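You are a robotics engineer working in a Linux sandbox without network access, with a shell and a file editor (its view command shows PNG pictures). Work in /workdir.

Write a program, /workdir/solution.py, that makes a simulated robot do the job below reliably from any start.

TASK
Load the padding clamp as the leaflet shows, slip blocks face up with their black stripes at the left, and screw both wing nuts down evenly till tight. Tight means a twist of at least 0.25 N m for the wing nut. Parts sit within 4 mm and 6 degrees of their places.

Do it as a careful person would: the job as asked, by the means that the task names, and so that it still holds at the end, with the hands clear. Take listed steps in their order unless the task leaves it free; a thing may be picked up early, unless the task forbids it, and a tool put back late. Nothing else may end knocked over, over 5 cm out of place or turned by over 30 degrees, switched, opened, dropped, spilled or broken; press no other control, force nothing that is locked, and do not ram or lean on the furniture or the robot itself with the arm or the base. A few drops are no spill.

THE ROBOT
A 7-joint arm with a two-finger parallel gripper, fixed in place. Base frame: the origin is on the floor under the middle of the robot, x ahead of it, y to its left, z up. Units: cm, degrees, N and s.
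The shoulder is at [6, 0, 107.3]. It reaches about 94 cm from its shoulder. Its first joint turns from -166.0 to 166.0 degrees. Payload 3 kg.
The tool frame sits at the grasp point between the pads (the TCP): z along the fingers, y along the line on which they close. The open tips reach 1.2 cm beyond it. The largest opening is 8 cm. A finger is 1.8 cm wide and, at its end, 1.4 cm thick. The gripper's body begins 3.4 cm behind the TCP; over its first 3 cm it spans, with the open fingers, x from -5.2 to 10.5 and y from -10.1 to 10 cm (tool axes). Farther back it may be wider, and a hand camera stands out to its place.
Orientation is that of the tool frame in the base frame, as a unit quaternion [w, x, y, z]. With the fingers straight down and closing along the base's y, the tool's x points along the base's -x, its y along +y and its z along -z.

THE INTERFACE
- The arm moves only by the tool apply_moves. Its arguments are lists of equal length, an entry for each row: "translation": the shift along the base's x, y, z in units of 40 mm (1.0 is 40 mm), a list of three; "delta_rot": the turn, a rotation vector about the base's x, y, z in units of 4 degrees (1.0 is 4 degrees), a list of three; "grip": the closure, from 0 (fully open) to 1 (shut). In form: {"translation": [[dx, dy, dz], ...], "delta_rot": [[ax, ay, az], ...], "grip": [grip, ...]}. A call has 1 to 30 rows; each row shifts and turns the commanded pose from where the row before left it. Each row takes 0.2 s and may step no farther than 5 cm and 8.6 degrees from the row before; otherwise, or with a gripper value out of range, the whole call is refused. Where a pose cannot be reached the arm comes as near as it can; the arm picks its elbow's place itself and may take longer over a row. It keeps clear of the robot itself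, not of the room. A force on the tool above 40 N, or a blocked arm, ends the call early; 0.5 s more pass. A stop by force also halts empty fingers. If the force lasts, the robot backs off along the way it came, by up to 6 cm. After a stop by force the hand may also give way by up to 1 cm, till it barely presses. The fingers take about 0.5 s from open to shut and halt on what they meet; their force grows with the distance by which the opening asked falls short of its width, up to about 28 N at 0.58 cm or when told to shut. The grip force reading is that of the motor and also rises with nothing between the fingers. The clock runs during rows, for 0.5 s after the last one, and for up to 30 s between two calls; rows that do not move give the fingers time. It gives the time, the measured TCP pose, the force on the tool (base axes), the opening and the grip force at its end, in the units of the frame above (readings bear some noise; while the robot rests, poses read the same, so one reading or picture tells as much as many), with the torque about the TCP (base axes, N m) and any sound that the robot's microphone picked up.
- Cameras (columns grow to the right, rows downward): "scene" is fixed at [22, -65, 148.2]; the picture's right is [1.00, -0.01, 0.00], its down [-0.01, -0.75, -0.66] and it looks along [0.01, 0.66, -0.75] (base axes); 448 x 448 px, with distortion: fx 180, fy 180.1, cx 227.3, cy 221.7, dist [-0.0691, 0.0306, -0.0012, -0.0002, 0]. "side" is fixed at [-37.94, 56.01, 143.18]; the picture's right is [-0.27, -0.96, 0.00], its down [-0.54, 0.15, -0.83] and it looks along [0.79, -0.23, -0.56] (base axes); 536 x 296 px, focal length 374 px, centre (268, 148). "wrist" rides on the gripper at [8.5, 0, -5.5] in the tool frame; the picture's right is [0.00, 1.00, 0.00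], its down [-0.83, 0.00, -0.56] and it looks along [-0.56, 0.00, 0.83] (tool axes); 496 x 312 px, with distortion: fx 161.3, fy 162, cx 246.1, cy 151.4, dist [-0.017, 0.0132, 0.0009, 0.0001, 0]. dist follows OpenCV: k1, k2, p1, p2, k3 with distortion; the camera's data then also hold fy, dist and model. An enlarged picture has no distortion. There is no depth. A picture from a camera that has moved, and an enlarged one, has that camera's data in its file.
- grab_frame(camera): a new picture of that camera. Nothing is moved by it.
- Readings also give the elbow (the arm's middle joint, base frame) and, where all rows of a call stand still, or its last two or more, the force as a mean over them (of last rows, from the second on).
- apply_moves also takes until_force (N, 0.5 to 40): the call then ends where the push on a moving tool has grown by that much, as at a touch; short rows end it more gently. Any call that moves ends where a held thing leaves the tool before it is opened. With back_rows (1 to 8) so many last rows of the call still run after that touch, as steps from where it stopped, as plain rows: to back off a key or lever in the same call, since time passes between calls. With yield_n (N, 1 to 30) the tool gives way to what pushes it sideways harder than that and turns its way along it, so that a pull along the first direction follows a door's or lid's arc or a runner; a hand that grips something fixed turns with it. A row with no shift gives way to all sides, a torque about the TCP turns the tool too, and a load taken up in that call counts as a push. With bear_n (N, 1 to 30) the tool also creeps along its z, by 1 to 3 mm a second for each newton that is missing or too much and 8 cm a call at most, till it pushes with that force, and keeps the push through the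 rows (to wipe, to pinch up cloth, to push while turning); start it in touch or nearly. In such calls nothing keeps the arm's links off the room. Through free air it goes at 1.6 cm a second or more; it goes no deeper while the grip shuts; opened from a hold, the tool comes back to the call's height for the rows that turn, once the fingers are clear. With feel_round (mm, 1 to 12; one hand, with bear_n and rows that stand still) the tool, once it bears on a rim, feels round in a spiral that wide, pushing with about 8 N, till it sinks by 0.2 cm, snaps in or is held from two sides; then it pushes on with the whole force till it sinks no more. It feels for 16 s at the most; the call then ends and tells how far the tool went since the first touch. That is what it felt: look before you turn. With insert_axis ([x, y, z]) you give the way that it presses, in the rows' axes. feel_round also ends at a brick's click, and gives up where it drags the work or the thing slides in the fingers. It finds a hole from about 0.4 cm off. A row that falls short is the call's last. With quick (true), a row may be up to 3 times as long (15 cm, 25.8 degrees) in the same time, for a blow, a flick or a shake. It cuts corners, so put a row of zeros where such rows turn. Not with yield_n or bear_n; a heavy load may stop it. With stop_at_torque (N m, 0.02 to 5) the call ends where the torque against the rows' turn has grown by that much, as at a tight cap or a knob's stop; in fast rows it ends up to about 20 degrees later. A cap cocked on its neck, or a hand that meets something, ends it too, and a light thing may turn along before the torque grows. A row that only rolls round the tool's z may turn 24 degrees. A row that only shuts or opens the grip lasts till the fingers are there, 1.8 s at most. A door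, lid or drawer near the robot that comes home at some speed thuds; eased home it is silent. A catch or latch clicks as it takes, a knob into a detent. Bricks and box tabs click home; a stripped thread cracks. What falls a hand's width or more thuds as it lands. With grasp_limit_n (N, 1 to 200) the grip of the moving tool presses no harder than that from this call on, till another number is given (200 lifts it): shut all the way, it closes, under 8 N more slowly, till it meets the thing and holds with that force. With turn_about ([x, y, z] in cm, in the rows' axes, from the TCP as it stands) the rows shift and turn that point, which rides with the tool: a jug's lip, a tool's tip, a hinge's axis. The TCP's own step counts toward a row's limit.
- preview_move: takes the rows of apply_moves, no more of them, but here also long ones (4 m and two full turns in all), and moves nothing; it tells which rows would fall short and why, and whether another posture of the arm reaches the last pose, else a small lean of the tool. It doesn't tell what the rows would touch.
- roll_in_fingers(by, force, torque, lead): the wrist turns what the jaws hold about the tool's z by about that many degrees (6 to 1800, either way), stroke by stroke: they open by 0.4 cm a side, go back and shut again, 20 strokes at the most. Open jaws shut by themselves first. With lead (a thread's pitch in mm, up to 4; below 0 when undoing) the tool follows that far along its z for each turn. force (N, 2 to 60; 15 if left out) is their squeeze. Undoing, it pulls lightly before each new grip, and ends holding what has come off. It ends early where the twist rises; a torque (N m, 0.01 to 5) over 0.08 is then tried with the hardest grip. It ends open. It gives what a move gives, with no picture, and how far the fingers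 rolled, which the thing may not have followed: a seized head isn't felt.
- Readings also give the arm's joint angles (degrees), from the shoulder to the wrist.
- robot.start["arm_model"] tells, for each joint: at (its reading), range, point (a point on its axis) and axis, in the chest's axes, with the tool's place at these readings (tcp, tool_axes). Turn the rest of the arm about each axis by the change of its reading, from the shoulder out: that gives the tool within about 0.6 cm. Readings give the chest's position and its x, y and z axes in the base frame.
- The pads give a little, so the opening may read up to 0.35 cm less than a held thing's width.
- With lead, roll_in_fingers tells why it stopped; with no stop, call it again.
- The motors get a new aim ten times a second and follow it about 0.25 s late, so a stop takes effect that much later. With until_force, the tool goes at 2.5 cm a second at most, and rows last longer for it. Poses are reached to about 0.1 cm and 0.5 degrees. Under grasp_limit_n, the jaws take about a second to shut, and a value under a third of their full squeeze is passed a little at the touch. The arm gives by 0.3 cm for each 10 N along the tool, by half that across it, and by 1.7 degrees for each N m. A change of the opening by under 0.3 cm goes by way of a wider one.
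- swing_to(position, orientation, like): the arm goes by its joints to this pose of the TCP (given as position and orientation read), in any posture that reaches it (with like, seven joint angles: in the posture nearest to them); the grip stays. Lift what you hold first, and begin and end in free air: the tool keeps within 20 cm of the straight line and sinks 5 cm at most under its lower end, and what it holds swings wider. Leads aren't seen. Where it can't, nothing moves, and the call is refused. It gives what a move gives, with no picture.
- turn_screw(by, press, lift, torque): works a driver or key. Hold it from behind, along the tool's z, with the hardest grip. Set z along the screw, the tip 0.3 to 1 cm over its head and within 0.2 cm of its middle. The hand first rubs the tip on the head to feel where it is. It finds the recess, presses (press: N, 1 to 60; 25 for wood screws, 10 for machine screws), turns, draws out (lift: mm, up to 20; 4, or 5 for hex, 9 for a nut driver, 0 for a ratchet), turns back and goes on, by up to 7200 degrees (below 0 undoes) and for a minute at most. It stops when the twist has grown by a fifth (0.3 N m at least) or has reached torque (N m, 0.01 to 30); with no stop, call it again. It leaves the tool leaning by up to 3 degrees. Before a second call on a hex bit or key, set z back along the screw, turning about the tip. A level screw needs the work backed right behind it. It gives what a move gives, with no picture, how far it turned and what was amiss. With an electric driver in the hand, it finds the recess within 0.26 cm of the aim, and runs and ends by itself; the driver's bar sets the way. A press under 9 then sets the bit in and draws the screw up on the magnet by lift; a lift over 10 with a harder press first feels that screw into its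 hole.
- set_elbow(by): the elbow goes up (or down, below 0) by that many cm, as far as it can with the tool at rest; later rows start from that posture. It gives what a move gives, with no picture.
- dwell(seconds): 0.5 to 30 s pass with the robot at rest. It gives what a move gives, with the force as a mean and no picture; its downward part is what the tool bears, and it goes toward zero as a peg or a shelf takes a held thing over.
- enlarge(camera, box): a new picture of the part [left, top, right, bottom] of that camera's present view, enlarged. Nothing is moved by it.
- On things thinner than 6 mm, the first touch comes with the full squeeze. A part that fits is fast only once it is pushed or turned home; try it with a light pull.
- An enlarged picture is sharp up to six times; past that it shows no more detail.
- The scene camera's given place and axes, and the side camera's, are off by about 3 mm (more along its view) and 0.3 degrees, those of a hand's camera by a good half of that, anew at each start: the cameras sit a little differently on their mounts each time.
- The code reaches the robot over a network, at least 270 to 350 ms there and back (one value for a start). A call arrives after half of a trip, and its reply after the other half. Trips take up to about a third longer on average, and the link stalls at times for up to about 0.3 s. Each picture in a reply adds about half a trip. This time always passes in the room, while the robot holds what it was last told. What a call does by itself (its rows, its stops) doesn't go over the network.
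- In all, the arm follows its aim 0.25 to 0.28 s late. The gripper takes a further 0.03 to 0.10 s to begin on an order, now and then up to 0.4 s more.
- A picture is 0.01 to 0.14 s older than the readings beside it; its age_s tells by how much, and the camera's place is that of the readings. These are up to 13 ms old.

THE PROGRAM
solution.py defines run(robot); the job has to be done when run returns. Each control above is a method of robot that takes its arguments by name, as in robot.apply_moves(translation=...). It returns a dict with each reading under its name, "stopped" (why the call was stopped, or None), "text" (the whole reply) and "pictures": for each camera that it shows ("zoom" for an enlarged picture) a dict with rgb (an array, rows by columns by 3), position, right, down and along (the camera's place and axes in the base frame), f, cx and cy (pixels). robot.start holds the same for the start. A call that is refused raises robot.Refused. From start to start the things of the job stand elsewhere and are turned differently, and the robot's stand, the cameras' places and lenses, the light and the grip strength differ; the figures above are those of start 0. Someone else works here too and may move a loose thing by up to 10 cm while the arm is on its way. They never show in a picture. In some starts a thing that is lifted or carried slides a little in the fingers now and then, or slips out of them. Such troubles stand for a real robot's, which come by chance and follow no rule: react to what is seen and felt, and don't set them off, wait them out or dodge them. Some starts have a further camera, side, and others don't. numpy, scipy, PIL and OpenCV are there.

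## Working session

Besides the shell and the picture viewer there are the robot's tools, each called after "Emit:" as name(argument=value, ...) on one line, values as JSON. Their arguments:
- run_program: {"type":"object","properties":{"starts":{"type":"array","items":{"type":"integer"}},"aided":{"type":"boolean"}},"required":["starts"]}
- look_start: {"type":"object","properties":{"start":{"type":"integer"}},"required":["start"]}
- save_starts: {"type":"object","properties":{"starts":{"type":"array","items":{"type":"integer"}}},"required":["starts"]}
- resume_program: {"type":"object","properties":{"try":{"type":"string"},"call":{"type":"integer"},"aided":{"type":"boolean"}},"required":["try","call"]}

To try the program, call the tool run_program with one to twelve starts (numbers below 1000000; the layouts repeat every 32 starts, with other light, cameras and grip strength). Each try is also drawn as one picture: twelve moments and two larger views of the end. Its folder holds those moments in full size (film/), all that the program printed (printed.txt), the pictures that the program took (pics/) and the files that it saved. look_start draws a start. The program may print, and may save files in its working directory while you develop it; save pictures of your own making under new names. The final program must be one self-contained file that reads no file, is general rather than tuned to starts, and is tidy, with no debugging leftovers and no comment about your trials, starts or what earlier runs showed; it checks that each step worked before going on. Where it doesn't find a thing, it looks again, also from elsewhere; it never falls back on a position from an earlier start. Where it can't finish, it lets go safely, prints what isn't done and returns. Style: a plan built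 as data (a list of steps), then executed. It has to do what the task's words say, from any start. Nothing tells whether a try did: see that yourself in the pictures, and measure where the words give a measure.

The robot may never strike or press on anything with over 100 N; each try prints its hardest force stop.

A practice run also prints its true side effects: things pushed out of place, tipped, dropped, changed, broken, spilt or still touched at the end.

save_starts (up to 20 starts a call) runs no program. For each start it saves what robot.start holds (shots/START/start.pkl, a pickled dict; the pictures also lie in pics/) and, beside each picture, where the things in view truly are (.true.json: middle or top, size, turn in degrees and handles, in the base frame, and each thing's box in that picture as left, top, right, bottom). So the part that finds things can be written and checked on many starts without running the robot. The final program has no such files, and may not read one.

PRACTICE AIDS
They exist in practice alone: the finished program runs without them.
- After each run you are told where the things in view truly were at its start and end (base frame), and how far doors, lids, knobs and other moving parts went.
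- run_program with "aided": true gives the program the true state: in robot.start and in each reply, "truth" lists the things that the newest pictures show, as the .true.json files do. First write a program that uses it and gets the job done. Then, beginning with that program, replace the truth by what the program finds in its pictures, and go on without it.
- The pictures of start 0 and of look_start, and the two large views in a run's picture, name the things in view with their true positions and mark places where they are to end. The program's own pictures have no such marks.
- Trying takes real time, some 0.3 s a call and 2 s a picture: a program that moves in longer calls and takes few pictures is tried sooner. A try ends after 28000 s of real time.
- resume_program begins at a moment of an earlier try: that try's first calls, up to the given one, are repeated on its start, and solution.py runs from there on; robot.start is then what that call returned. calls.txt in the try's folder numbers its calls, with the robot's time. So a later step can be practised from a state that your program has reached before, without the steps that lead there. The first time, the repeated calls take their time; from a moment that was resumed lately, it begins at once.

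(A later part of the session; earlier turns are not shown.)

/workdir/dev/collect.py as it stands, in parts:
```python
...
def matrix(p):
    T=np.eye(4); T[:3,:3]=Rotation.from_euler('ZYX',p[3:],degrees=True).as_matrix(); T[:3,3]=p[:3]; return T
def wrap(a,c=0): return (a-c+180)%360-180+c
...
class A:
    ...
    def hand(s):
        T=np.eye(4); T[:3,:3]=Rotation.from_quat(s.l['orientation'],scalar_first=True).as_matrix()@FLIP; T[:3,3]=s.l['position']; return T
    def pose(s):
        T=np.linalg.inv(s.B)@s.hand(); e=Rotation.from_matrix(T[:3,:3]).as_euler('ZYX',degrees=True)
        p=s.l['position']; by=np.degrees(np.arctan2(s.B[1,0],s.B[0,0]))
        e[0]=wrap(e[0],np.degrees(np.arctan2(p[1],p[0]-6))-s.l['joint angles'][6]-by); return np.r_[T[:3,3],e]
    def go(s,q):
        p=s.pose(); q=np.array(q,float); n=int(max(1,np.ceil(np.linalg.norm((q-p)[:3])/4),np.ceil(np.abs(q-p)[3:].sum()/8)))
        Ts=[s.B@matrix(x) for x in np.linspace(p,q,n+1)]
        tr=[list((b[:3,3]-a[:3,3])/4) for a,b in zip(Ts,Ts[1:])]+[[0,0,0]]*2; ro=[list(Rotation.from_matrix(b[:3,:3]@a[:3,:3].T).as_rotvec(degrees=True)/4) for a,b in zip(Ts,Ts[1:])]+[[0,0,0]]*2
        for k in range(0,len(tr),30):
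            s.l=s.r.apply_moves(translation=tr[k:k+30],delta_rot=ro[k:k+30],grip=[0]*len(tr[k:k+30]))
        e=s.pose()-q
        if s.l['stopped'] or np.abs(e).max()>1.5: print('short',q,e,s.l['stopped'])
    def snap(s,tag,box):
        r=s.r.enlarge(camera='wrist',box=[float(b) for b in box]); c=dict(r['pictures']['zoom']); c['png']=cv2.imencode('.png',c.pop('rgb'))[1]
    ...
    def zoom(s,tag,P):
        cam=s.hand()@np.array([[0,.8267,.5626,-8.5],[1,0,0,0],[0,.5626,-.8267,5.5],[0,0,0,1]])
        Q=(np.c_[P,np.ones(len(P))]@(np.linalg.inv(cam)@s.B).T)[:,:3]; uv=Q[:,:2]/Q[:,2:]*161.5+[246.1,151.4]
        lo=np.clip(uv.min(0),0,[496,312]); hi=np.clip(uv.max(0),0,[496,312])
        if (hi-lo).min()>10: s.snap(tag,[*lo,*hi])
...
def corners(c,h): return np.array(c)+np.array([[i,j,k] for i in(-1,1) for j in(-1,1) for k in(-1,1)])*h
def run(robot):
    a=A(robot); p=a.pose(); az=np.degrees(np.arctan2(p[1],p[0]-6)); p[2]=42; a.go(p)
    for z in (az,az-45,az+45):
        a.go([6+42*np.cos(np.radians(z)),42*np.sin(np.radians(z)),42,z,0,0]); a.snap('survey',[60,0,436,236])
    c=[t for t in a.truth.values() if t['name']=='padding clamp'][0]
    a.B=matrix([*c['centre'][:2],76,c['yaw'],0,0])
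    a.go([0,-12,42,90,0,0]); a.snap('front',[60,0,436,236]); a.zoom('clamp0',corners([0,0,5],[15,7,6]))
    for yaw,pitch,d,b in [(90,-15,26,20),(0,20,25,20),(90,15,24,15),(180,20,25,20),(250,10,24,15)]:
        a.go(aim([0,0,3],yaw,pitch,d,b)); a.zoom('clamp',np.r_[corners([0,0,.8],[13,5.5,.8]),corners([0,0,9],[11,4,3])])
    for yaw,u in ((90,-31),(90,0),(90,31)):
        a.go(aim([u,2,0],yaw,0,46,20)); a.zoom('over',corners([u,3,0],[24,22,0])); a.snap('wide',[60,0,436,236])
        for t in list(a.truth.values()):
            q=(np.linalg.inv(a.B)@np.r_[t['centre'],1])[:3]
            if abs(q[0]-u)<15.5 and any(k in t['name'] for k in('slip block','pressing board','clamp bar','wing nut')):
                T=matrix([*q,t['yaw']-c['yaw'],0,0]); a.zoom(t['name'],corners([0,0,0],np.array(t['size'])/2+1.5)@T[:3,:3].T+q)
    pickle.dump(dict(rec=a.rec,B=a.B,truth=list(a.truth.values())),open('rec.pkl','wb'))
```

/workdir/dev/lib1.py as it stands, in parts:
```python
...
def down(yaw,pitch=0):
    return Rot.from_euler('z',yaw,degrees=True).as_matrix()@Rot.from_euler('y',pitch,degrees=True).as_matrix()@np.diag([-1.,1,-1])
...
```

Emit:
run_program(starts=[24,25,26,27,28,29,30,31], aided=true)

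```text
start 24: the program ran to its end; ended at 56 s after 37 calls; force stops 0; side effects: none; picture: runs/021_start24/film.png
truly, at the start (base frame, cm): yellow slip block middle [33.4, 57.4, 76.8], turned -52.0 degrees; pink slip block middle [26.4, 49.8, 76.8], turned -40.0 degrees; white slip block middle [58.6, 17.6, 76.8], turned 110.0 degrees; green slip block middle [66.4, 26.0, 76.8], turned -50.0 degrees; plywood pressing board middle [81.4, 27.8, 76.8], turned 131.0 degrees; brown clamp bar middle [43.2, 32.3, 76.7], turned -45.0 degrees; wing nut middle [46.2, 72.3, 77.0], turned 67.0 degrees; wing nut middle [32.2, 71.3, 77.0], turned -48.0 degrees; padding clamp middle [51.1, 41.2, 81.9], turned -45.0 degrees; leaflet middle [63.0, 53.1, 89.3], turned -45.0 degrees
truly, at the end (base frame, cm): yellow slip block middle [33.4, 57.4, 76.8], turned -52.0 degrees; pink slip block middle [26.4, 49.8, 76.8], turned -40.0 degrees; white slip block middle [58.6, 17.6, 76.8], turned 110.0 degrees; green slip block middle [66.4, 26.0, 76.8], turned -50.0 degrees; plywood pressing board middle [81.4, 27.8, 76.8], turned 131.0 degrees; brown clamp bar middle [43.2, 32.3, 76.7], turned -45.0 degrees; wing nut middle [46.2, 72.3, 77.0], turned 67.0 degrees; wing nut middle [32.2, 71.3, 77.0], turned -48.0 degrees

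start 25: the program ran to its end; ended at 46 s after 35 calls; force stops 0; side effects: none; picture: runs/021_start25/film.png
truly, at the start (base frame, cm): yellow slip block middle [17.5, 68.0, 76.8], turned -43.0 degrees; pink slip block middle [10.2, 63.3, 76.8], turned -50.0 degrees; white slip block middle [44.7, 26.1, 76.8], turned -44.0 degrees; green slip block middle [54.2, 28.0, 76.8], turned -36.0 degrees; plywood pressing board middle [65.5, 34.0, 76.8], turned -53.0 degrees; brown clamp bar middle [31.0, 41.8, 76.7], turned -45.0 degrees; wing nut middle [21.8, 76.5, 77.0], turned -134.0 degrees; wing nut middle [27.8, 80.2, 77.0], turned -96.0 degrees; padding clamp middle [36.9, 48.2, 81.9], turned -45.0 degrees
truly, at the end (base frame, cm): yellow slip block middle [17.5, 68.0, 76.8], turned -43.0 degrees; pink slip block middle [10.2, 63.3, 76.8], turned -50.0 degrees; white slip block middle [44.7, 26.1, 76.8], turned -44.0 degrees; green slip block middle [54.2, 28.0, 76.8], turned -36.0 degrees; plywood pressing board middle [65.5, 34.0, 76.8], turned -53.0 degrees; brown clamp bar middle [31.0, 41.8, 76.7], turned -45.0 degrees; wing nut middle [21.8, 76.5, 77.0], turned -134.0 degrees; wing nut middle [27.8, 80.2, 77.0], turned -96.0 degrees
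short [-23.33601108  30.05658753  42.         134.30489715   0.
   0.        ] [ 12.84601108  -0.09658753  -0.12       -19.30004028   0.
   0.        ] None
short [8.71865839e-16 6.78686478e+00 1.94874461e+01 9.00000000e+01
 1.50000000e+01 0.00000000e+00] [ 3.81837662e+00 -4.11400114e+00  3.42553928e-01 -5.54695200e+01
  3.14486018e+00 -4.44104594e-02] None
short [-6.10627649e+00  7.47803196e-16  1.99245194e+01  1.80000000e+02
  2.00000000e+01  0.00000000e+00] [ 9.89636884e+00  2.68700577e+00 -9.45193674e-02 -1.45121954e+02
 -1.87820353e+00 -1.04469022e-01] None
short [ -1.82093682  -5.00298281  20.0162206  250.          10.
   0.        ] [ 5.79487693e+00  7.63342003e+00 -1.96220602e-01 -2.14179007e+02
  7.88160098e+00 -5.11409777e-02] None
short [-31.          -5.23292659  37.72586056  90.           0.
   0.        ] [ 34.83251875   7.80679528 -17.79586056 -54.16035428  17.89064534
   0.06738751] None

start 26: the program crashed; ended at 14 s after 7 calls; force stops 0; side effects: none; picture: runs/021_start26/film.png
truly, at the start (base frame, cm): yellow slip block middle [36.9, 61.9, 76.8], turned -43.0 degrees; pink slip block middle [28.3, 54.9, 76.8], turned -45.0 degrees; white slip block middle [62.5, 21.2, 76.8], turned -35.0 degrees; green slip block middle [69.7, 28.0, 76.8], turned -37.0 degrees; plywood pressing board middle [87.2, 20.7, 76.8], turned -137.0 degrees; brown clamp bar middle [45.0, 38.7, 76.7], turned -48.0 degrees; wing nut middle [42.3, 70.8, 77.0], turned 85.0 degrees; wing nut middle [28.2, 69.3, 77.0], turned -165.0 degrees; padding clamp middle [54.6, 44.7, 81.9], turned -45.0 degrees; leaflet middle [66.5, 56.6, 89.3], turned -45.0 degrees
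truly, at the end (base frame, cm): yellow slip block middle [36.9, 61.9, 76.8], turned -43.0 degrees; pink slip block middle [28.3, 54.9, 76.8], turned -45.0 degrees; white slip block middle [62.5, 21.2, 76.8], turned -35.0 degrees; green slip block middle [69.7, 28.0, 76.8], turned -37.0 degrees; plywood pressing board middle [87.2, 20.7, 76.8], turned -137.0 degrees; brown clamp bar middle [45.0, 38.7, 76.7], turned -48.0 degrees; wing nut middle [42.3, 70.8, 77.0], turned 85.0 degrees; wing nut middle [28.2, 69.3, 77.0], turned -165.0 degrees
Traceback (most recent call last):
  File "solution.py", line 40, in run
    c=[t for t in a.truth.values() if t['name']=='padding clamp'][0]
      ~~~~~~~~~~~~~~~~~~~~~~~~~~~~~~~~~~~~~~~~~~~~~~~~~~~~~~~~~~~^^^
IndexError: list index out of range

start 27: the program ran to its end; ended at 53 s after 37 calls; force stops 0; side effects: none; picture: runs/021_start27/film.png
truly, at the start (base frame, cm): yellow slip block middle [22.2, 58.4, 76.8], turned -61.0 degrees; pink slip block middle [13.6, 53.5, 76.8], turned 137.0 degrees; white slip block middle [52.1, 18.2, 76.8], turned 167.0 degrees; green slip block middle [55.7, 29.4, 76.8], turned -46.0 degrees; plywood pressing board middle [70.3, 25.0, 76.8], turned 30.0 degrees; brown clamp bar middle [34.5, 35.7, 76.7], turned -38.0 degrees; wing nut middle [33.7, 74.2, 77.0], turned 25.0 degrees; wing nut middle [28.2, 78.9, 77.0], turned 167.0 degrees
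truly, at the end (base frame, cm): yellow slip block middle [22.2, 58.4, 76.8], turned -61.0 degrees; pink slip block middle [13.6, 53.5, 76.8], turned 137.0 degrees; white slip block middle [52.1, 18.2, 76.8], turned 167.0 degrees; green slip block middle [55.7, 29.4, 76.8], turned -46.0 degrees; plywood pressing board middle [70.3, 25.0, 76.8], turned 30.0 degrees; brown clamp bar middle [34.5, 35.7, 76.7], turned -38.0 degrees; wing nut middle [33.7, 74.2, 77.0], turned 25.0 degrees; wing nut middle [28.2, 78.9, 77.0], turned 167.0 degrees

start 28: the program ran to its end; ended at 54 s after 37 calls; force stops 0; side effects: none; picture: runs/021_start28/film.png
truly, at the start (base frame, cm): yellow slip block middle [31.7, 62.1, 76.8], turned -43.0 degrees; pink slip block middle [21.5, 56.8, 76.8], turned -43.0 degrees; white slip block middle [52.5, 23.5, 76.8], turned 142.0 degrees; green slip block middle [65.0, 27.7, 76.8], turned -48.0 degrees; plywood pressing board middle [79.0, 22.7, 76.8], turned -124.0 degrees; brown clamp bar middle [36.2, 37.8, 76.7], turned -59.0 degrees; wing nut middle [41.6, 76.7, 77.0], turned 160.0 degrees; wing nut middle [27.7, 75.5, 77.0], turned -33.0 degrees
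truly, at the end (base frame, cm): yellow slip block middle [31.7, 62.1, 76.8], turned -43.0 degrees; pink slip block middle [21.5, 56.8, 76.8], turned -43.0 degrees; white slip block middle [52.5, 23.5, 76.8], turned 142.0 degrees; green slip block middle [65.0, 27.7, 76.8], turned -48.0 degrees; plywood pressing board middle [79.0, 22.7, 76.8], turned -124.0 degrees; brown clamp bar middle [36.2, 37.8, 76.7], turned -59.0 degrees; wing nut middle [41.6, 76.7, 77.0], turned 160.0 degrees; wing nut middle [27.7, 75.5, 77.0], turned -33.0 degrees

start 29: the program ran to its end; ended at 59 s after 37 calls; force stops 0; side effects: none; picture: runs/021_start29/film.png
truly, at the start (base frame, cm): yellow slip block middle [29.8, 55.3, 76.8], turned -54.0 degrees; pink slip block middle [21.6, 49.2, 76.8], turned -34.0 degrees; white slip block middle [56.7, 13.6, 76.8], turned -41.0 degrees; green slip block middle [63.0, 20.5, 76.8], turned -50.0 degrees; plywood pressing board middle [78.2, 14.8, 76.8], turned -166.0 degrees; brown clamp bar middle [42.2, 28.8, 76.7], turned -38.0 degrees; wing nut middle [32.0, 63.6, 77.0], turned 128.0 degrees; wing nut middle [40.9, 74.0, 77.0], turned -143.0 degrees; padding clamp middle [47.5, 37.6, 81.9], turned -45.0 degrees; leaflet middle [56.5, 51.4, 89.3], turned -44.0 degrees
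truly, at the end (base frame, cm): yellow slip block middle [29.8, 55.3, 76.8], turned -54.0 degrees; pink slip block middle [21.6, 49.2, 76.8], turned -34.0 degrees; white slip block middle [56.7, 13.6, 76.8], turned -41.0 degrees; green slip block middle [63.0, 20.5, 76.8], turned -50.0 degrees; plywood pressing board middle [78.2, 14.8, 76.8], turned -166.0 degrees; brown clamp bar middle [42.2, 28.8, 76.7], turned -38.0 degrees; wing nut middle [32.0, 63.6, 77.0], turned 128.0 degrees; wing nut middle [40.9, 74.0, 77.0], turned -143.0 degrees

start 30: the program crashed; ended at 13 s after 7 calls; force stops 0; side effects: none; picture: runs/021_start30/film.png
truly, at the start (base frame, cm): yellow slip block middle [28.1, 56.0, 76.8], turned -38.0 degrees; pink slip block middle [24.4, 44.5, 76.8], turned -39.0 degrees; white slip block middle [61.7, 11.2, 76.8], turned -39.0 degrees; green slip block middle [65.7, 20.9, 76.8], turned -40.0 degrees; plywood pressing board middle [77.4, 25.7, 76.8], turned 95.0 degrees; brown clamp bar middle [42.2, 25.4, 76.7], turned -33.0 degrees; wing nut middle [41.8, 67.4, 77.0], turned 132.0 degrees; wing nut middle [34.7, 67.2, 77.0], turned 69.0 degrees; padding clamp middle [47.5, 37.6, 81.9], turned -45.0 degrees
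truly, at the end (base frame, cm): yellow slip block middle [28.1, 56.0, 76.8], turned -38.0 degrees; pink slip block middle [24.4, 44.5, 76.8], turned -39.0 degrees; white slip block middle [61.7, 11.2, 76.8], turned -39.0 degrees; green slip block middle [65.7, 20.9, 76.8], turned -40.0 degrees; plywood pressing board middle [77.4, 25.7, 76.8], turned 95.0 degrees; brown clamp bar middle [42.2, 25.4, 76.7], turned -33.0 degrees; wing nut middle [41.8, 67.4, 77.0], turned 132.0 degrees; wing nut middle [34.7, 67.2, 77.0], turned 69.0 degrees
Traceback (most recent call last):
  File "solution.py", line 40, in run
    c=[t for t in a.truth.values() if t['name']=='padding clamp'][0]
      ~~~~~~~~~~~~~~~~~~~~~~~~~~~~~~~~~~~~~~~~~~~~~~~~~~~~~~~~~~~^^^
IndexError: list index out of range

start 31: the program crashed; ended at 15 s after 7 calls; force stops 0; side effects: none; picture: runs/021_start31/film.png
truly, at the start (base frame, cm): yellow slip block middle [27.1, 62.4, 76.8], turned -44.0 degrees; pink slip block middle [22.4, 53.5, 76.8], turned 126.0 degrees; white slip block middle [62.3, 14.8, 76.8], turned 121.0 degrees; green slip block middle [70.0, 24.2, 76.8], turned 128.0 degrees; plywood pressing board middle [78.8, 27.9, 76.8], turned -44.0 degrees; brown clamp bar middle [39.3, 38.2, 76.7], turned -60.0 degrees; wing nut middle [29.3, 71.2, 77.0], turned 48.0 degrees; wing nut middle [24.5, 75.4, 77.0], turned 144.0 degrees; padding clamp middle [47.5, 44.7, 81.9], turned -45.0 degrees; leaflet middle [59.4, 56.6, 89.3], turned -45.0 degrees
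truly, at the end (base frame, cm): yellow slip block middle [27.1, 62.4, 76.8], turned -44.0 degrees; pink slip block middle [22.4, 53.5, 76.8], turned 126.0 degrees; white slip block middle [62.3, 14.8, 76.8], turned 121.0 degrees; green slip block middle [70.0, 24.2, 76.8], turned 128.0 degrees; plywood pressing board middle [78.8, 27.9, 76.8], turned -44.0 degrees; brown clamp bar middle [39.3, 38.2, 76.7], turned -60.0 degrees; wing nut middle [29.3, 71.2, 77.0], turned 48.0 degrees; wing nut middle [24.5, 75.4, 77.0], turned 144.0 degrees
Traceback (most recent call last):
  File "solution.py", line 40, in run
    c=[t for t in a.truth.values() if t['name']=='padding clamp'][0]
      ~~~~~~~~~~~~~~~~~~~~~~~~~~~~~~~~~~~~~~~~~~~~~~~~~~~~~~~~~~~^^^
IndexError: list index out of range
```

```bash
cd /workdir; python3 - <<'EOF'
s=open('dev/collect.py').read()
s=s.replace("        e=s.pose()-q\n","        e=s.pose()-q; print(np.round(q),s.l['joint angles'],s.l['elbow'])\n        if np.abs(e).max()>1.5: print({k:v for k,v in s.l.items() if k not in s.r.start},s.l['text'][:150])\n")
s=s.replace("        if s.l['stopped'] or np.abs(e).max()>1.5: print('short',q,e,s.l['stopped'])\n","")
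s=s[:s.index("    for yaw,u in ((90")].replace("a.zoom(","0 and a.zoom(")
open('solution.py','w').write(s)
EOF
```

```text
(no output)
```

Emit:
run_program(starts=[19], aided=true)

```text
start 19: the program ran to its end; ended at 30 s after 14 calls; force stops 0; side effects: none; picture: runs/022_start19/film.png
truly, at the start (base frame, cm): yellow slip block middle [35.3, 56.5, 76.8], turned -36.0 degrees; pink slip block middle [21.0, 55.1, 76.8], turned 105.0 degrees; white slip block middle [57.4, 18.0, 76.8], turned -52.0 degrees; green slip block middle [66.0, 26.1, 76.8], turned -49.0 degrees; plywood pressing board middle [79.7, 19.0, 76.8], turned 39.0 degrees; brown clamp bar middle [43.0, 33.3, 76.7], turned -47.0 degrees; wing nut middle [35.9, 70.8, 77.0], turned -46.0 degrees; wing nut middle [34.4, 78.7, 77.0], turned -87.0 degrees
truly, at the end (base frame, cm): yellow slip block middle [35.3, 56.5, 76.8], turned -36.0 degrees; pink slip block middle [21.0, 55.1, 76.8], turned 105.0 degrees; white slip block middle [57.4, 18.0, 76.8], turned -52.0 degrees; green slip block middle [66.0, 26.1, 76.8], turned -49.0 degrees; plywood pressing board middle [79.7, 19.0, 76.8], turned 39.0 degrees; brown clamp bar middle [43.0, 33.3, 76.7], turned -47.0 degrees; wing nut middle [35.9, 70.8, 77.0], turned -46.0 degrees; wing nut middle [34.4, 78.7, 77.0], turned -87.0 degrees; leaflet middle [62.4, 52.9, 89.3], turned -44.0 degrees; padding clamp middle [51.1, 41.2, 81.9], turned -45.0 degrees; red wrapped booklet pack middle [73.9, 67.3, 98.1], turned 135.0 degrees; red wrapped booklet pack middle [73.9, 67.5, 94.7], turned 135.0 degrees; red wrapped booklet pack middle [73.7, 67.4, 91.3], turned 133.0 degrees; red wrapped booklet pack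 middle [73.5, 67.7, 87.9], turned 135.0 degrees; red wrapped booklet pack middle [73.6, 67.5, 84.5], turned 132.0 degrees; red wrapped booklet pack middle [73.8, 67.5, 81.1], turned 132.0 degrees
[11. 36. 42.  0.  0.  0.] [76.3, -35.3, 4.5, 135.9, 2.6, 79.3, 79.5] [2.78, -10.88, 138.06]
[12. 42. 42. 82.  0.  0.] [92.6, -25.6, -8.8, 128.5, -4.0, 77.1, 3.5] [7.44, -5.98, 139.48]
[40. 25. 42. 37.  0.  0.] [71.0, -29.7, -27.8, 128.5, -13.4, 78.3, 12.2] [6.56, -9.91, 138.41]
[-19.  34.  42. 127.   0.   0.] [163.1, -44.9, -33.3, 135.3, -23.2, 84.8, 26.5] [24.04, -0.2, 134.83]
{'out of reach, approached as far as the arm can': "row 13 (row 13: the arm would meet the robot's body; short by 0.9 cm and 1.0 degrees)", "joints allow a turn about the tool's z of": [0.0, -230.0]} time_s: 13.9
position: [-10.64, 32.31, 118.01]
orientation: [-0.002, 0.838, -0.546, 0.0]
wrist_force: [0.3, -0.2, -0.6]
ft_torque: [0.01, 0.0, -0.03]

[  0. -12.  42.  90.   0.   0.] [121.7, -36.5, -62.4, 114.5, -32.0, 85.5, 22.5] [20.37, -9.31, 135.02]
[ -0.  -5.  21.  90. -15.   0.] [139.9, -32.8, -96.8, 130.9, -52.0, 40.0, 32.0] [25.06, -5.13, 133.25]
[ 6.  0. 20.  0. 20.  0.] [155.5, -41.8, -114.5, 107.3, -20.9, 57.9, 92.5] [31.08, -3.06, 128.46]
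[ 0.  7. 19. 90. 15.  0.] [163.6, -74.9, -92.9, 85.9, -57.8, 93.4, 72.7] [37.63, -0.72, 115.26]
{'out of reach, approached as far as the arm can': 'row 6 (row 6: joint 1 at its end (1 is at the shoulder); short by 0.4 cm and 4.0 degrees)', "joints allow a turn about the tool's z of": [40.0, -280.0]} time_s: 28.0
position: [55.67, 40.99, 95.63]
orientation: [-0.154, 0.03, 0.988, 0.006]
wrist_force: [-0.8, 0.0, 0.1]
ft_torque: [-0.02, -0.03, -0.02]

[ -6.   0.  20. 180.  20.   0.] [163.8, -74.8, -93.0, 85.7, -57.8, 93.7, 71.9] [37.59, -0.7, 115.37]
{'out of reach, approached as far as the arm can': 'row 1 (row 1: joint 1 at its end (1 is at the shoulder); short by 0.6 cm and 7.0 degrees)', "joints allow a turn about the tool's z of": [40.0, -280.0]} time_s: 29.1
position: [55.72, 40.94, 95.64]
orientation: [-0.154, 0.024, 0.988, 0.005]
wrist_force: [-0.6, 0.1, -0.3]
ft_torque: [-0.01, 0.02, 0.0]
g
[ -2.  -5.  20. 250.  10.   0.] [163.8, -74.8, -93.0, 85.5, -57.8, 94.1, 70.9] [37.59, -0.7, 115.37]
{'out of reach, approached as far as the arm can': 'row 1 (row 1: joint 1 at its end (1 is at the shoulder); short by 0.4 cm and 6.0 degrees)', "joints allow a turn about the tool's z of": [40.0, -280.0]} time_s: 30.1
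position: [55.75, 40.81, 95.67]
orientation: [-0.154, 0.016, 0.988, 0.003]
wrist_force: [0.1, -0.4, 0.8]
ft_torque: [0.0, -0.01, -0.06]
g
```

View /workdir/runs/020_start19/film.png

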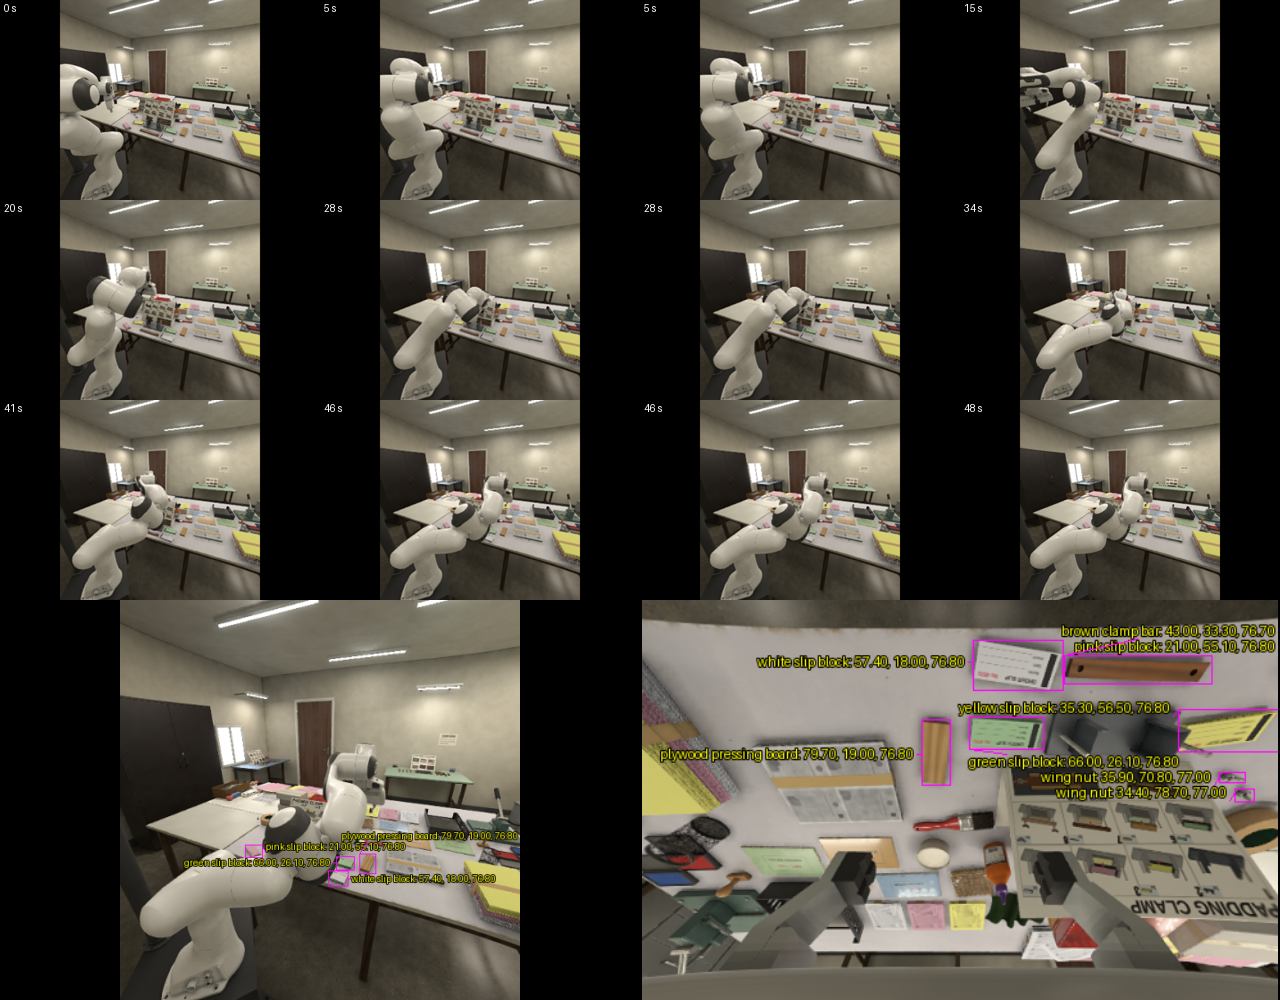

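```bash
cd /workdir; python3 - <<'EOF'
s=open('dev/collect.py').read()
s=s[:s.index("def run(")]+'''
def unit(v): return v/np.linalg.norm(v)
def posture(T):
    S=np.array([6,0,107.3]); up=T[:3,2]; F=T[:3,3]+20.7*up-S; fore=unit(F*[1,1,0])
    for _ in range(8):
        e=unit(fore-(fore@up)*up); W=F-8.8*e; d=np.linalg.norm(W); az=np.arctan2(W[1],W[0]); pol=np.arccos(W[2]/d)
        a=pol-np.arccos((32.66**2+d*d-39.28**2)/(2*32.66*d))-np.radians(14.63); b=pol+np.arccos((39.28**2+d*d-32.66**2)/(2*39.28*d))+np.radians(12.13)
        fore=np.array([np.cos(az)*np.sin(b),np.sin(az)*np.sin(b),np.cos(b)])
    y4=np.array([-np.sin(az),np.cos(az),0]); y6=np.cross(up,e)
    return np.degrees([az,a,0,b-a,np.arctan2(np.cross(y4,y6)@fore,y4@y6),np.arccos(-fore@up),np.arctan2(e@T[:3,1],e@T[:3,0])])
def run(robot):
    a=A(robot)
    def show(t): print(t,np.round(a.pose(),1).tolist(),np.round(a.l['joint angles']).tolist(),np.round(posture(a.hand())).tolist(),a.l['time_s'])
    def fix():
        q=posture(a.hand()); q[6]=wrap(q[6],-45); a.l=robot.swing_to(position=a.l['position'],orientation=a.l['orientation'],like=q.tolist()); show('swing')
    def elb(): a.l=robot.set_elbow(by=20); show('elbow')
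    p=a.pose(); az=np.degrees(np.arctan2(p[1],p[0]-6)); p[2]=42; a.go(p); show('up')
    for z in (az,az-45):
        a.go([6+42*np.cos(np.radians(z)),42*np.sin(np.radians(z)),42,z,0,0]); show('go')
    elb(); fix()
    a.B=matrix([51.1,41.2,76,-45,0,0])
    for q in [(0,-12,42,90,0,0),(6,0,20,0,20,0),(-6,0,20,180,20,0),(-25,-5,15,180,20,0),(0,0,18,0,20,0),(25,-8,15,0,12,0),(0,0,18,180,12,0),(33,12,15,90,0,0),(0,0,18,0,0,0),(-35,10,15,90,0,0),(-10,0,18,270,0,0),(-10,0,18,0,0,0),(-10,0,18,180,0,0),(-10,0,18,0,0,0)]:
        a.go(q); show('go')
    elb(); fix(); print({k:v for k,v in a.l.items() if k not in robot.start})
'''
open('solution.py','w').write(s)
EOF
```

```text
(no output)
```

Emit:
run_program(starts=[19], aided=true)

```text
start 19: the program ran to its end; ended at 80 s after 22 calls; force stops 0; side effects: none; picture: runs/023_start19/film.png
truly, at the start (base frame, cm): yellow slip block middle [35.3, 56.5, 76.8], turned -36.0 degrees; pink slip block middle [21.0, 55.1, 76.8], turned 105.0 degrees; white slip block middle [57.4, 18.0, 76.8], turned -52.0 degrees; green slip block middle [66.0, 26.1, 76.8], turned -49.0 degrees; plywood pressing board middle [79.7, 19.0, 76.8], turned 39.0 degrees; brown clamp bar middle [43.0, 33.3, 76.7], turned -47.0 degrees; wing nut middle [35.9, 70.8, 77.0], turned -46.0 degrees; wing nut middle [34.4, 78.7, 77.0], turned -87.0 degrees
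truly, at the end (base frame, cm): yellow slip block middle [35.3, 56.5, 76.8], turned -36.0 degrees; pink slip block middle [21.0, 55.1, 76.8], turned 105.0 degrees; white slip block middle [57.4, 18.0, 76.8], turned -52.0 degrees; green slip block middle [66.0, 26.1, 76.8], turned -49.0 degrees; plywood pressing board middle [79.7, 19.0, 76.8], turned 39.0 degrees; brown clamp bar middle [43.0, 33.3, 76.7], turned -47.0 degrees; wing nut middle [35.9, 70.8, 77.0], turned -46.0 degrees; padding clamp middle [51.1, 41.2, 81.9], turned -45.0 degrees; leaflet middle [62.4, 52.9, 89.3], turned -44.0 degrees; red wrapped booklet pack middle [73.7, 67.4, 91.3], turned 133.0 degrees; red wrapped booklet pack middle [73.9, 67.5, 94.7], turned 135.0 degrees; red wrapped booklet pack middle [73.9, 67.3, 98.1], turned 135.0 degrees; red wrapped booklet pack middle [73.5, 67.7, 87.9], turned 135.0 degrees; red wrapped booklet pack middle [73.6, 67.5, 84.5], turned 132.0 degrees; red wrapped booklet pack middle [73.8, 67.5, 81.1], turned 132.0 degrees; red wrapped booklet pack middle [73.6, 67.6, 77.7], turned 133.0 degrees
] 8.0
elbow [39.5, 25.2, 42.0, 37.1, -0.1, -0.0] [61.0, -28.0, -20.0, 129.0, -9.0, 78.0, 8.0] [37.0, -26.0, 0.0, 129.0, -0.0, 77.0, -0.0] 9.4
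swing [39.5, 25.2, 41.9, 37.0, -0.1, -0.0] [37.0, -26.0, 0.0, 129.0, 0.0, 77.0, -0.0] [37.0, -26.0, 0.0, 129.0, -0.0, 77.0, -0.0] 11.1
go [-0.1, -12.1, 42.0, 90.0, 0.0, 0.0] [39.0, -13.0, 2.0, 117.0, 0.0, 76.0, -4.0] [42.0, -13.0, 0.0, 117.0, 0.0, 76.0, -3.0] 13.0
go [6.1, 0.0, 20.1, -0.0, 19.8, -0.1] [32.0, 21.0, -1.0, 106.0, 23.0, 59.0, 64.0] [32.0, 21.0, 0.0, 106.0, 23.0, 59.0, 64.0] 17.0
go [-6.0, 0.0, 20.1, 180.2, 20.3, 0.3] [36.0, 21.0, 18.0, 109.0, -31.0, 59.0, -64.0] [53.0, 20.0, 0.0, 109.0, -24.0, 57.0, -68.0] 22.9
go [-24.9, -5.0, 15.0, 180.2, 19.8, -0.0] [50.0, 27.0, 24.0, 107.0, -32.0, 62.0, -44.0] [71.0, 25.0, 0.0, 108.0, -21.0, 58.0, -51.0] 25.3
go [-0.0, 0.1, 18.0, -0.4, 20.4, -0.3] [36.0, 21.0, 2.0, 110.0, 24.0, 54.0, 68.0] [38.0, 21.0, 0.0, 110.0, 25.0, 54.0, 67.0] 31.1
go [25.0, -8.1, 15.0, 0.3, 11.9, 0.2] [24.0, 23.0, -10.0, 111.0, 18.0, 53.0, 48.0] [15.0, 23.0, 0.0, 111.0, 13.0, 52.0, 51.0] 33.8
go [-0.2, 0.1, 18.0, 179.8, 12.0, -0.1] [29.0, 21.0, 17.0, 112.0, -24.0, 51.0, -74.0] [45.0, 20.0, 0.0, 112.0, -16.0, 49.0, -79.0] 39.6
short [33. 12. 15. 90.  0.  0.] [-0.77007291 -0.43173306  0.16        2.17993828 -0.04587989  0.10506504] None
go [32.2, 11.6, 15.2, 92.2, -0.0, 0.1] [19.0, 71.0, 2.0, 28.0, -1.0, 81.0, -28.0] [19.0, 71.0, 0.0, 29.0, 0.0, 81.0, -28.0] 43.2
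go [-0.0, 0.1, 18.0, 0.2, 0.1, -0.3] [53.0, 20.0, -12.0, 112.0, 5.0, 48.0, 84.0] [42.0, 20.0, 0.0, 112.0, 0.0, 48.0, 87.0] 47.1
go [-35.0, 9.8, 14.9, 89.7, 0.1, 0.0] [64.0, 55.0, 10.0, 58.0, -8.0, 68.0, 28.0] [69.0, 54.0, 0.0, 59.0, 0.0, 67.0, 25.0] 50.7
go [-10.0, 0.2, 18.1, 270.0, 0.1, 0.0] [13.0, 26.0, 42.0, 111.0, -22.0, 51.0, -159.0] [52.0, 20.0, 0.0, 112.0, -0.0, 48.0, -173.0] 56.6
go [-9.9, 0.2, 18.2, 0.1, 0.0, 0.4] [49.0, 20.0, 2.0, 112.0, -1.0, 48.0, 97.0] [52.0, 20.0, 0.0, 112.0, -0.0, 48.0, 97.0] 65.5
go [-10.1, 0.0, 17.9, 179.9, 0.2, -0.1] [27.0, 22.0, 27.0, 112.0, -13.0, 49.0, -74.0] [52.0, 20.0, 0.0, 112.0, -0.0, 48.0, -83.0] 71.3
go [-10.1, -0.0, 17.9, 0.2, -0.1, -0.2] [50.0, 20.0, 2.0, 112.0, -1.0, 48.0, 97.0] [52.0, 20.0, 0.0, 112.0, -0.0, 48.0, 97.0] 77.1
elbow [-10.1, 0.0, 17.9, 0.3, -0.1, -0.2] [50.0, 20.0, 2.0, 112.0, -1.0, 48.0, 97.0] [52.0, 20.0, 0.0, 112.0, -0.0, 48.0, 97.0] 78.3
swing [-10.1, 0.0, 17.9, 0.3, -0.1, -0.2] [50.0, 20.0, 2.0, 112.0, -1.0, 48.0, 97.0] [52.0, 20.0, 0.0, 112.0, -0.0, 48.0, 97.0] 79.3
{}
```

```bash
cd /workdir; cat > src/a_geometry.py <<'EOF'
"""Load the padding clamp and screw both wing nuts down.

Lengths are in cm and angles in degrees. A pose is [x, y, z, yaw, pitch, roll].
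Bench frame: origin on the table under the clamp's middle, x to the right, y to the back, z up.
Hand frame: origin at the TCP, z up towards the wrist, y along the jaws, the camera at -x.
A box is the 4 x 4 matrix that maps the cube from -1 to 1 onto it.
"""
from dataclasses import dataclass, field
from itertools import product

import cv2
import numpy as np
from numpy.linalg import inv, norm
from scipy.ndimage import gaussian_filter1d
from scipy.spatial.transform import Rotation


class Trouble(Exception):
    """Something did not go as planned."""


# ---------------------------------------------------------------- geometry

def pose(x=0.0, y=0.0, z=0.0, yaw=0.0, pitch=0.0, roll=0.0):
    return np.array([x, y, z, yaw, pitch, roll], float)


def wrap(angle, near=0.0, period=360.0):
    return (angle - near + period / 2) % period - period / 2 + near


def matrix(poses):
    poses = np.asarray(poses, float)
    flat = poses.reshape(-1, 6)
    frames = np.tile(np.eye(4), (len(flat), 1, 1))
    frames[:, :3, :3] = Rotation.from_euler('ZYX', flat[:, 3:], degrees=True).as_matrix()
    frames[:, :3, 3] = flat[:, :3]
    return frames.reshape(poses.shape[:-1] + (4, 4))


def frame(*values, **named):
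    return matrix(pose(*values, **named))


def pose_of(frames, near=0.0):
    flat = frames.reshape(-1, 4, 4)
    turns = flat[:, :3, :3]
    angles = np.degrees([np.arctan2(turns[:, 1, 0], turns[:, 0, 0]),
                         np.arcsin(np.clip(-turns[:, 2, 0], -1, 1)),
                         np.arctan2(turns[:, 2, 1], turns[:, 2, 2])])
    angles[0] = wrap(angles[0], near)
    return np.c_[flat[:, :3, 3], angles.T].reshape(frames.shape[:-2] + (6,))


def moved(by, points):
    return np.asarray(points) @ by[:3, :3].T + by[:3, 3]


def unit(vectors):
    return vectors / np.maximum(norm(vectors, axis=-1, keepdims=True), 1e-9)


def dot(first, second):
    return np.sum(first * second, axis=-1)


def span(extent):
    """An interval, given by its ends or by its half width about zero."""
    return sorted(extent) if isinstance(extent, tuple) else (-extent, extent)


def boxes(*extents):
    ends = np.array([[span(side) for side in extent] for extent in extents], float)
    result = np.tile(np.eye(4), (len(ends), 1, 1))
    result[:, :3, 3] = ends.mean(-1)
    result[:, range(3), range(3)] = np.diff(ends)[..., 0] / 2
    return result


def corners(solids):
    return np.concatenate([moved(box, list(product((-1, 1), repeat=3))) for box in solids])


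def gaps(first, second):
    """Separation of boxes, pair by pair, along their best separating axis."""
    one, other = (np.swapaxes(box[:, :3, :3], 1, 2) for box in (first, second))
    crossed = np.cross(one[:, :, None], other[:, None, :]).reshape(-1, 9, 3)
    axes = unit(np.concatenate([one, other, crossed], axis=1) + 1e-7)
    apart = np.abs(dot(axes, (first - second)[:, None, :3, 3]))
    for box in (first, second):
        apart -= np.abs(axes @ box[:, :3, :3]).sum(-1)
    return apart.max(-1)


def hidden(eye, points, solids):
    """Which points have one of the boxes between them and the eye."""
    blocked = np.zeros(len(points), bool)
    targets = points + 0.12 * unit(eye - points)
    for inward in inv(solids):
        start = moved(inward, eye)
        way = moved(inward, targets) - start + 1e-9
        low, high = (-1 - start) / way, (1 - start) / way
        enter, leave = np.minimum(low, high).max(1), np.maximum(low, high).min(1)
        blocked |= (enter < leave) & (enter < 1) & (leave > 0)
    return blocked
EOF
cat > dev/data.py <<'EOF'
import pickle,glob,re,cv2,numpy as np
def load_src(*names):
    g={}
    for f in sorted(glob.glob('/workdir/src/*.py')):
        if not names or any(f.split('/')[-1].startswith(n) for n in names): exec(compile(open(f).read(),f,'exec'),g)
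    return g
def sets():
    out={}
    for f in sorted(glob.glob('/workdir/runs/0[12][0189]_*/rec.pkl')): out[int(re.search(r'start(\d+)',f)[1])]=f
    return dict(sorted(out.items()))
def load(s):
    d=pickle.load(open(sets()[s],'rb'))
    for r in d['rec']: r['cam']['rgb']=cv2.imdecode(r['cam']['png'],1)
    return d
def camT(c):
    T=np.eye(4); T[:3,:]=np.c_[c['right'],c['down'],c['along'],c['position']]; return T
def sheet(ims,cols,out):
    h=max(i.shape[0] for i in ims);w=max(i.shape[1] for i in ims)
    ims=[np.pad(np.clip(i,0,255).astype(np.uint8),((0,h-i.shape[0]),(0,w-i.shape[1]),(0,0))) for i in ims]
    while len(ims)%cols: ims.append(ims[0]*0)
    cv2.imwrite(out,np.vstack([np.hstack(ims[i:i+cols]) for i in range(0,len(ims),cols)])[...,::-1])
EOF
cat > dev/t1.py <<'EOF'
from data import *
globals().update(load_src('a'))
def samp(c,T,xs,ys,z):
    X,Y=np.meshgrid(xs,ys); Q=moved(inv(camT(c))@T,np.stack([X,Y,X*0+z],-1)); uv=(Q[...,:2]/Q[...,2:]*c['f']+[c['cx'],c['cy']]).astype(np.float32)
    return cv2.remap(c['rgb'],uv[...,0],uv[...,1],cv2.INTER_LINEAR)
nuts=[];orth=[]
for s in sets():
    d=load(s); B=d['B']; row={}
    for r in d['rec']:
        c=r['cam']
        cand=[t for t in r['truth'] if t['name']==r['tag']]
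        if not cand: continue
        def off(t): Q=moved(inv(camT(c)),t['centre']); return norm(Q[:2]/Q[2]*c['f']+[c['cx']-248,c['cy']-156])
        t=min(cand,key=off); T=frame(*t['centre'][:2],76,t['yaw'])
        if 'nut' in r['tag']: nuts.append(samp(c,T,np.linspace(-3,3,120),np.linspace(3,-3,120),1.1)); continue
        w=1 if 'bar' in r['tag'] else 2
        face=np.median(samp(c,T,np.linspace(-4,6,50),np.linspace(-w,w,20),1.6).reshape(-1,3),0)
        tab=np.median(c['rgb'][[0,-1]].reshape(-1,3),0)
        row[r['tag'][:5]]=face.astype(int).tolist()
    ov=[r for r in d['rec'] if r['tag']=='over']
    o=[samp(r['cam'],B,u+np.arange(-26,26,.25),np.arange(30,-22,-.25),0) for r,u in zip(ov,(-31,0,31))]
    orth.append(np.hstack([o[0],o[-1]]))
    lf=[t for t in d['truth'] if t['name']=='leaflet']
    print(s,*row.values(),np.median(o[0].reshape(-1,3),0),np.round(B[:2,3],1),lf and (np.round(moved(inv(B),lf[0]['centre'])[:2],1).tolist(),lf[0]['yaw']))
sheet(nuts,11,'/workdir/dev/m1.png'); sheet(orth[:16],4,'/workdir/dev/m2.png')
EOF
cd dev; python3 t1.py
```

```text
3 [221, 220, 140] [208, 166, 187] [128, 90, 66] [207, 209, 218] [181, 219, 184] [174, 143, 103] [181. 173. 176.] [33.4 44.7] ([-0.0, 16.8], -45.0)
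4 [220, 226, 146] [216, 178, 197] [126, 91, 65] [219, 228, 234] [182, 227, 187] [175, 148, 105] [176. 172. 172.] [47.5 30.5] ([-0.1, 16.9], -45.0)
5 [196, 190, 108] [158, 123, 131] [101, 69, 46] [184, 183, 181] [147, 176, 138] [147, 117, 77] [143. 132. 127.] [51.1 41.2] ([0.0, 16.8], -45.0)
6 [220, 210, 121] [183, 140, 146] [117, 79, 51] [203, 197, 191] [140, 164, 126] [158, 122, 76] [163. 147. 131.] [51.1 41.2] ([-2.3, 16.7], -45.0)
8 [248, 243, 140] [192, 152, 162] [118, 82, 55] [206, 205, 202] [165, 198, 155] [183, 148, 98] [161. 153. 142.] [47.5 37.6] ([-0.0, 16.8], -45.0)
9 [255, 255, 166] [234, 191, 214] [134, 96, 70] [234, 238, 247] [179, 221, 184] [198, 165, 119] [204. 195. 199.] [33.4 37.6] ([-0.0, 16.8], -45.0)
10 [237, 242, 153] [187, 154, 174] [113, 81, 59] [204, 212, 222] [149, 187, 156] [176, 149, 107] [159. 155. 158.] [47.5 37.6] ([-0.1, 16.3], -45.0)
11 [203, 205, 129] [172, 141, 159] [112, 81, 58] [168, 174, 182] [152, 190, 158] [149, 124, 88] [169. 165. 168.] [47.5 37.6] ([-0.0, 16.8], -45.0)
12 [242, 255, 175] [208, 177, 203] [129, 97, 72] [213, 229, 243] [169, 215, 184] [184, 159, 116] [180. 181. 186.] [47.5 44.7] ([0.0, 16.8], -45.0)
14 [228, 239, 150] [188, 159, 177] [123, 91, 65] [217, 231, 239] [163, 210, 172] [167, 145, 102] [169. 169. 170.] [47.5 30.5] ([-0.6, 16.5], -44.0)
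15 [197, 201, 124] [193, 158, 175] [117, 85, 60] [193, 201, 206] [165, 207, 168] [184, 156, 109] [151. 151. 147.] [36.9 41.2] ([0.0, 16.8], -45.0)
16 [211, 208, 131] [176, 140, 159] [119, 84, 60] [206, 207, 217] [160, 193, 162] [167, 138, 101] [162. 155. 159.] [44.  41.2] ([-0.2, 16.3], -45.0)
18 [209, 201, 116] [172, 132, 139] [106, 71, 46] [184, 180, 176] [139, 164, 127] [165, 130, 85] [154. 142. 134.] [36.9 41.2] ([0.0, 16.8], -45.0)
19 [221, 214, 119] [118, 81, 52] [194, 191, 184] [156, 186, 141] [185, 147, 93] [0. 0. 0.] [51.1 41.2] ([-0.3, 16.3], -44.0)
20 [254, 238, 139] [202, 152, 157] [135, 89, 58] [230, 220, 211] [160, 183, 139] [175, 135, 87] [179. 161. 150.] [47.5 37.6] ([-0.0, 16.8], -45.0)
21 [226, 222, 137] [199, 157, 172] [114, 79, 55] [208, 208, 211] [160, 192, 155] [156, 124, 81] [172. 162. 161.] [40.4 37.6] ([0.1, 16.9], -45.0)
23 [213, 204, 120] [210, 162, 170] [139, 96, 67] [229, 222, 216] [175, 203, 157] [201, 159, 107] [162. 152. 137.] [40.4 44.7] ([-3.9, 16.3], -44.0)
24 [234, 222, 128] [204, 155, 162] [139, 93, 62] [224, 216, 211] [170, 196, 152] [174, 136, 89] [171. 154. 145.] [51.1 41.2] ([0.0, 16.8], -45.0)
25 [0, 0, 0] [116, 85, 61] [197, 207, 214] [150, 190, 155] [144, 122, 85] [0. 0. 0.] [36.9 48.2] ([-1.6, 16.3], -46.0)
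27 [191, 193, 115] [178, 145, 161] [112, 80, 57] [198, 205, 211] [140, 174, 143] [165, 137, 95] [154. 149. 149.] [40.4 44.7] ([0.1, 16.9], -45.0)
28 [239, 250, 170] [215, 183, 211] [146, 109, 83] [188, 200, 216] [199, 251, 219] [208, 180, 134] [188. 190. 196.] [47.5 44.7] ([0.0, 16.8], -45.0)
29 [249, 250, 154] [215, 174, 189] [149, 106, 74] [232, 237, 240] [187, 229, 184] [204, 169, 116] [184. 179. 168.] [47.5 37.6] ([-3.4, 16.1], -44.0)
```

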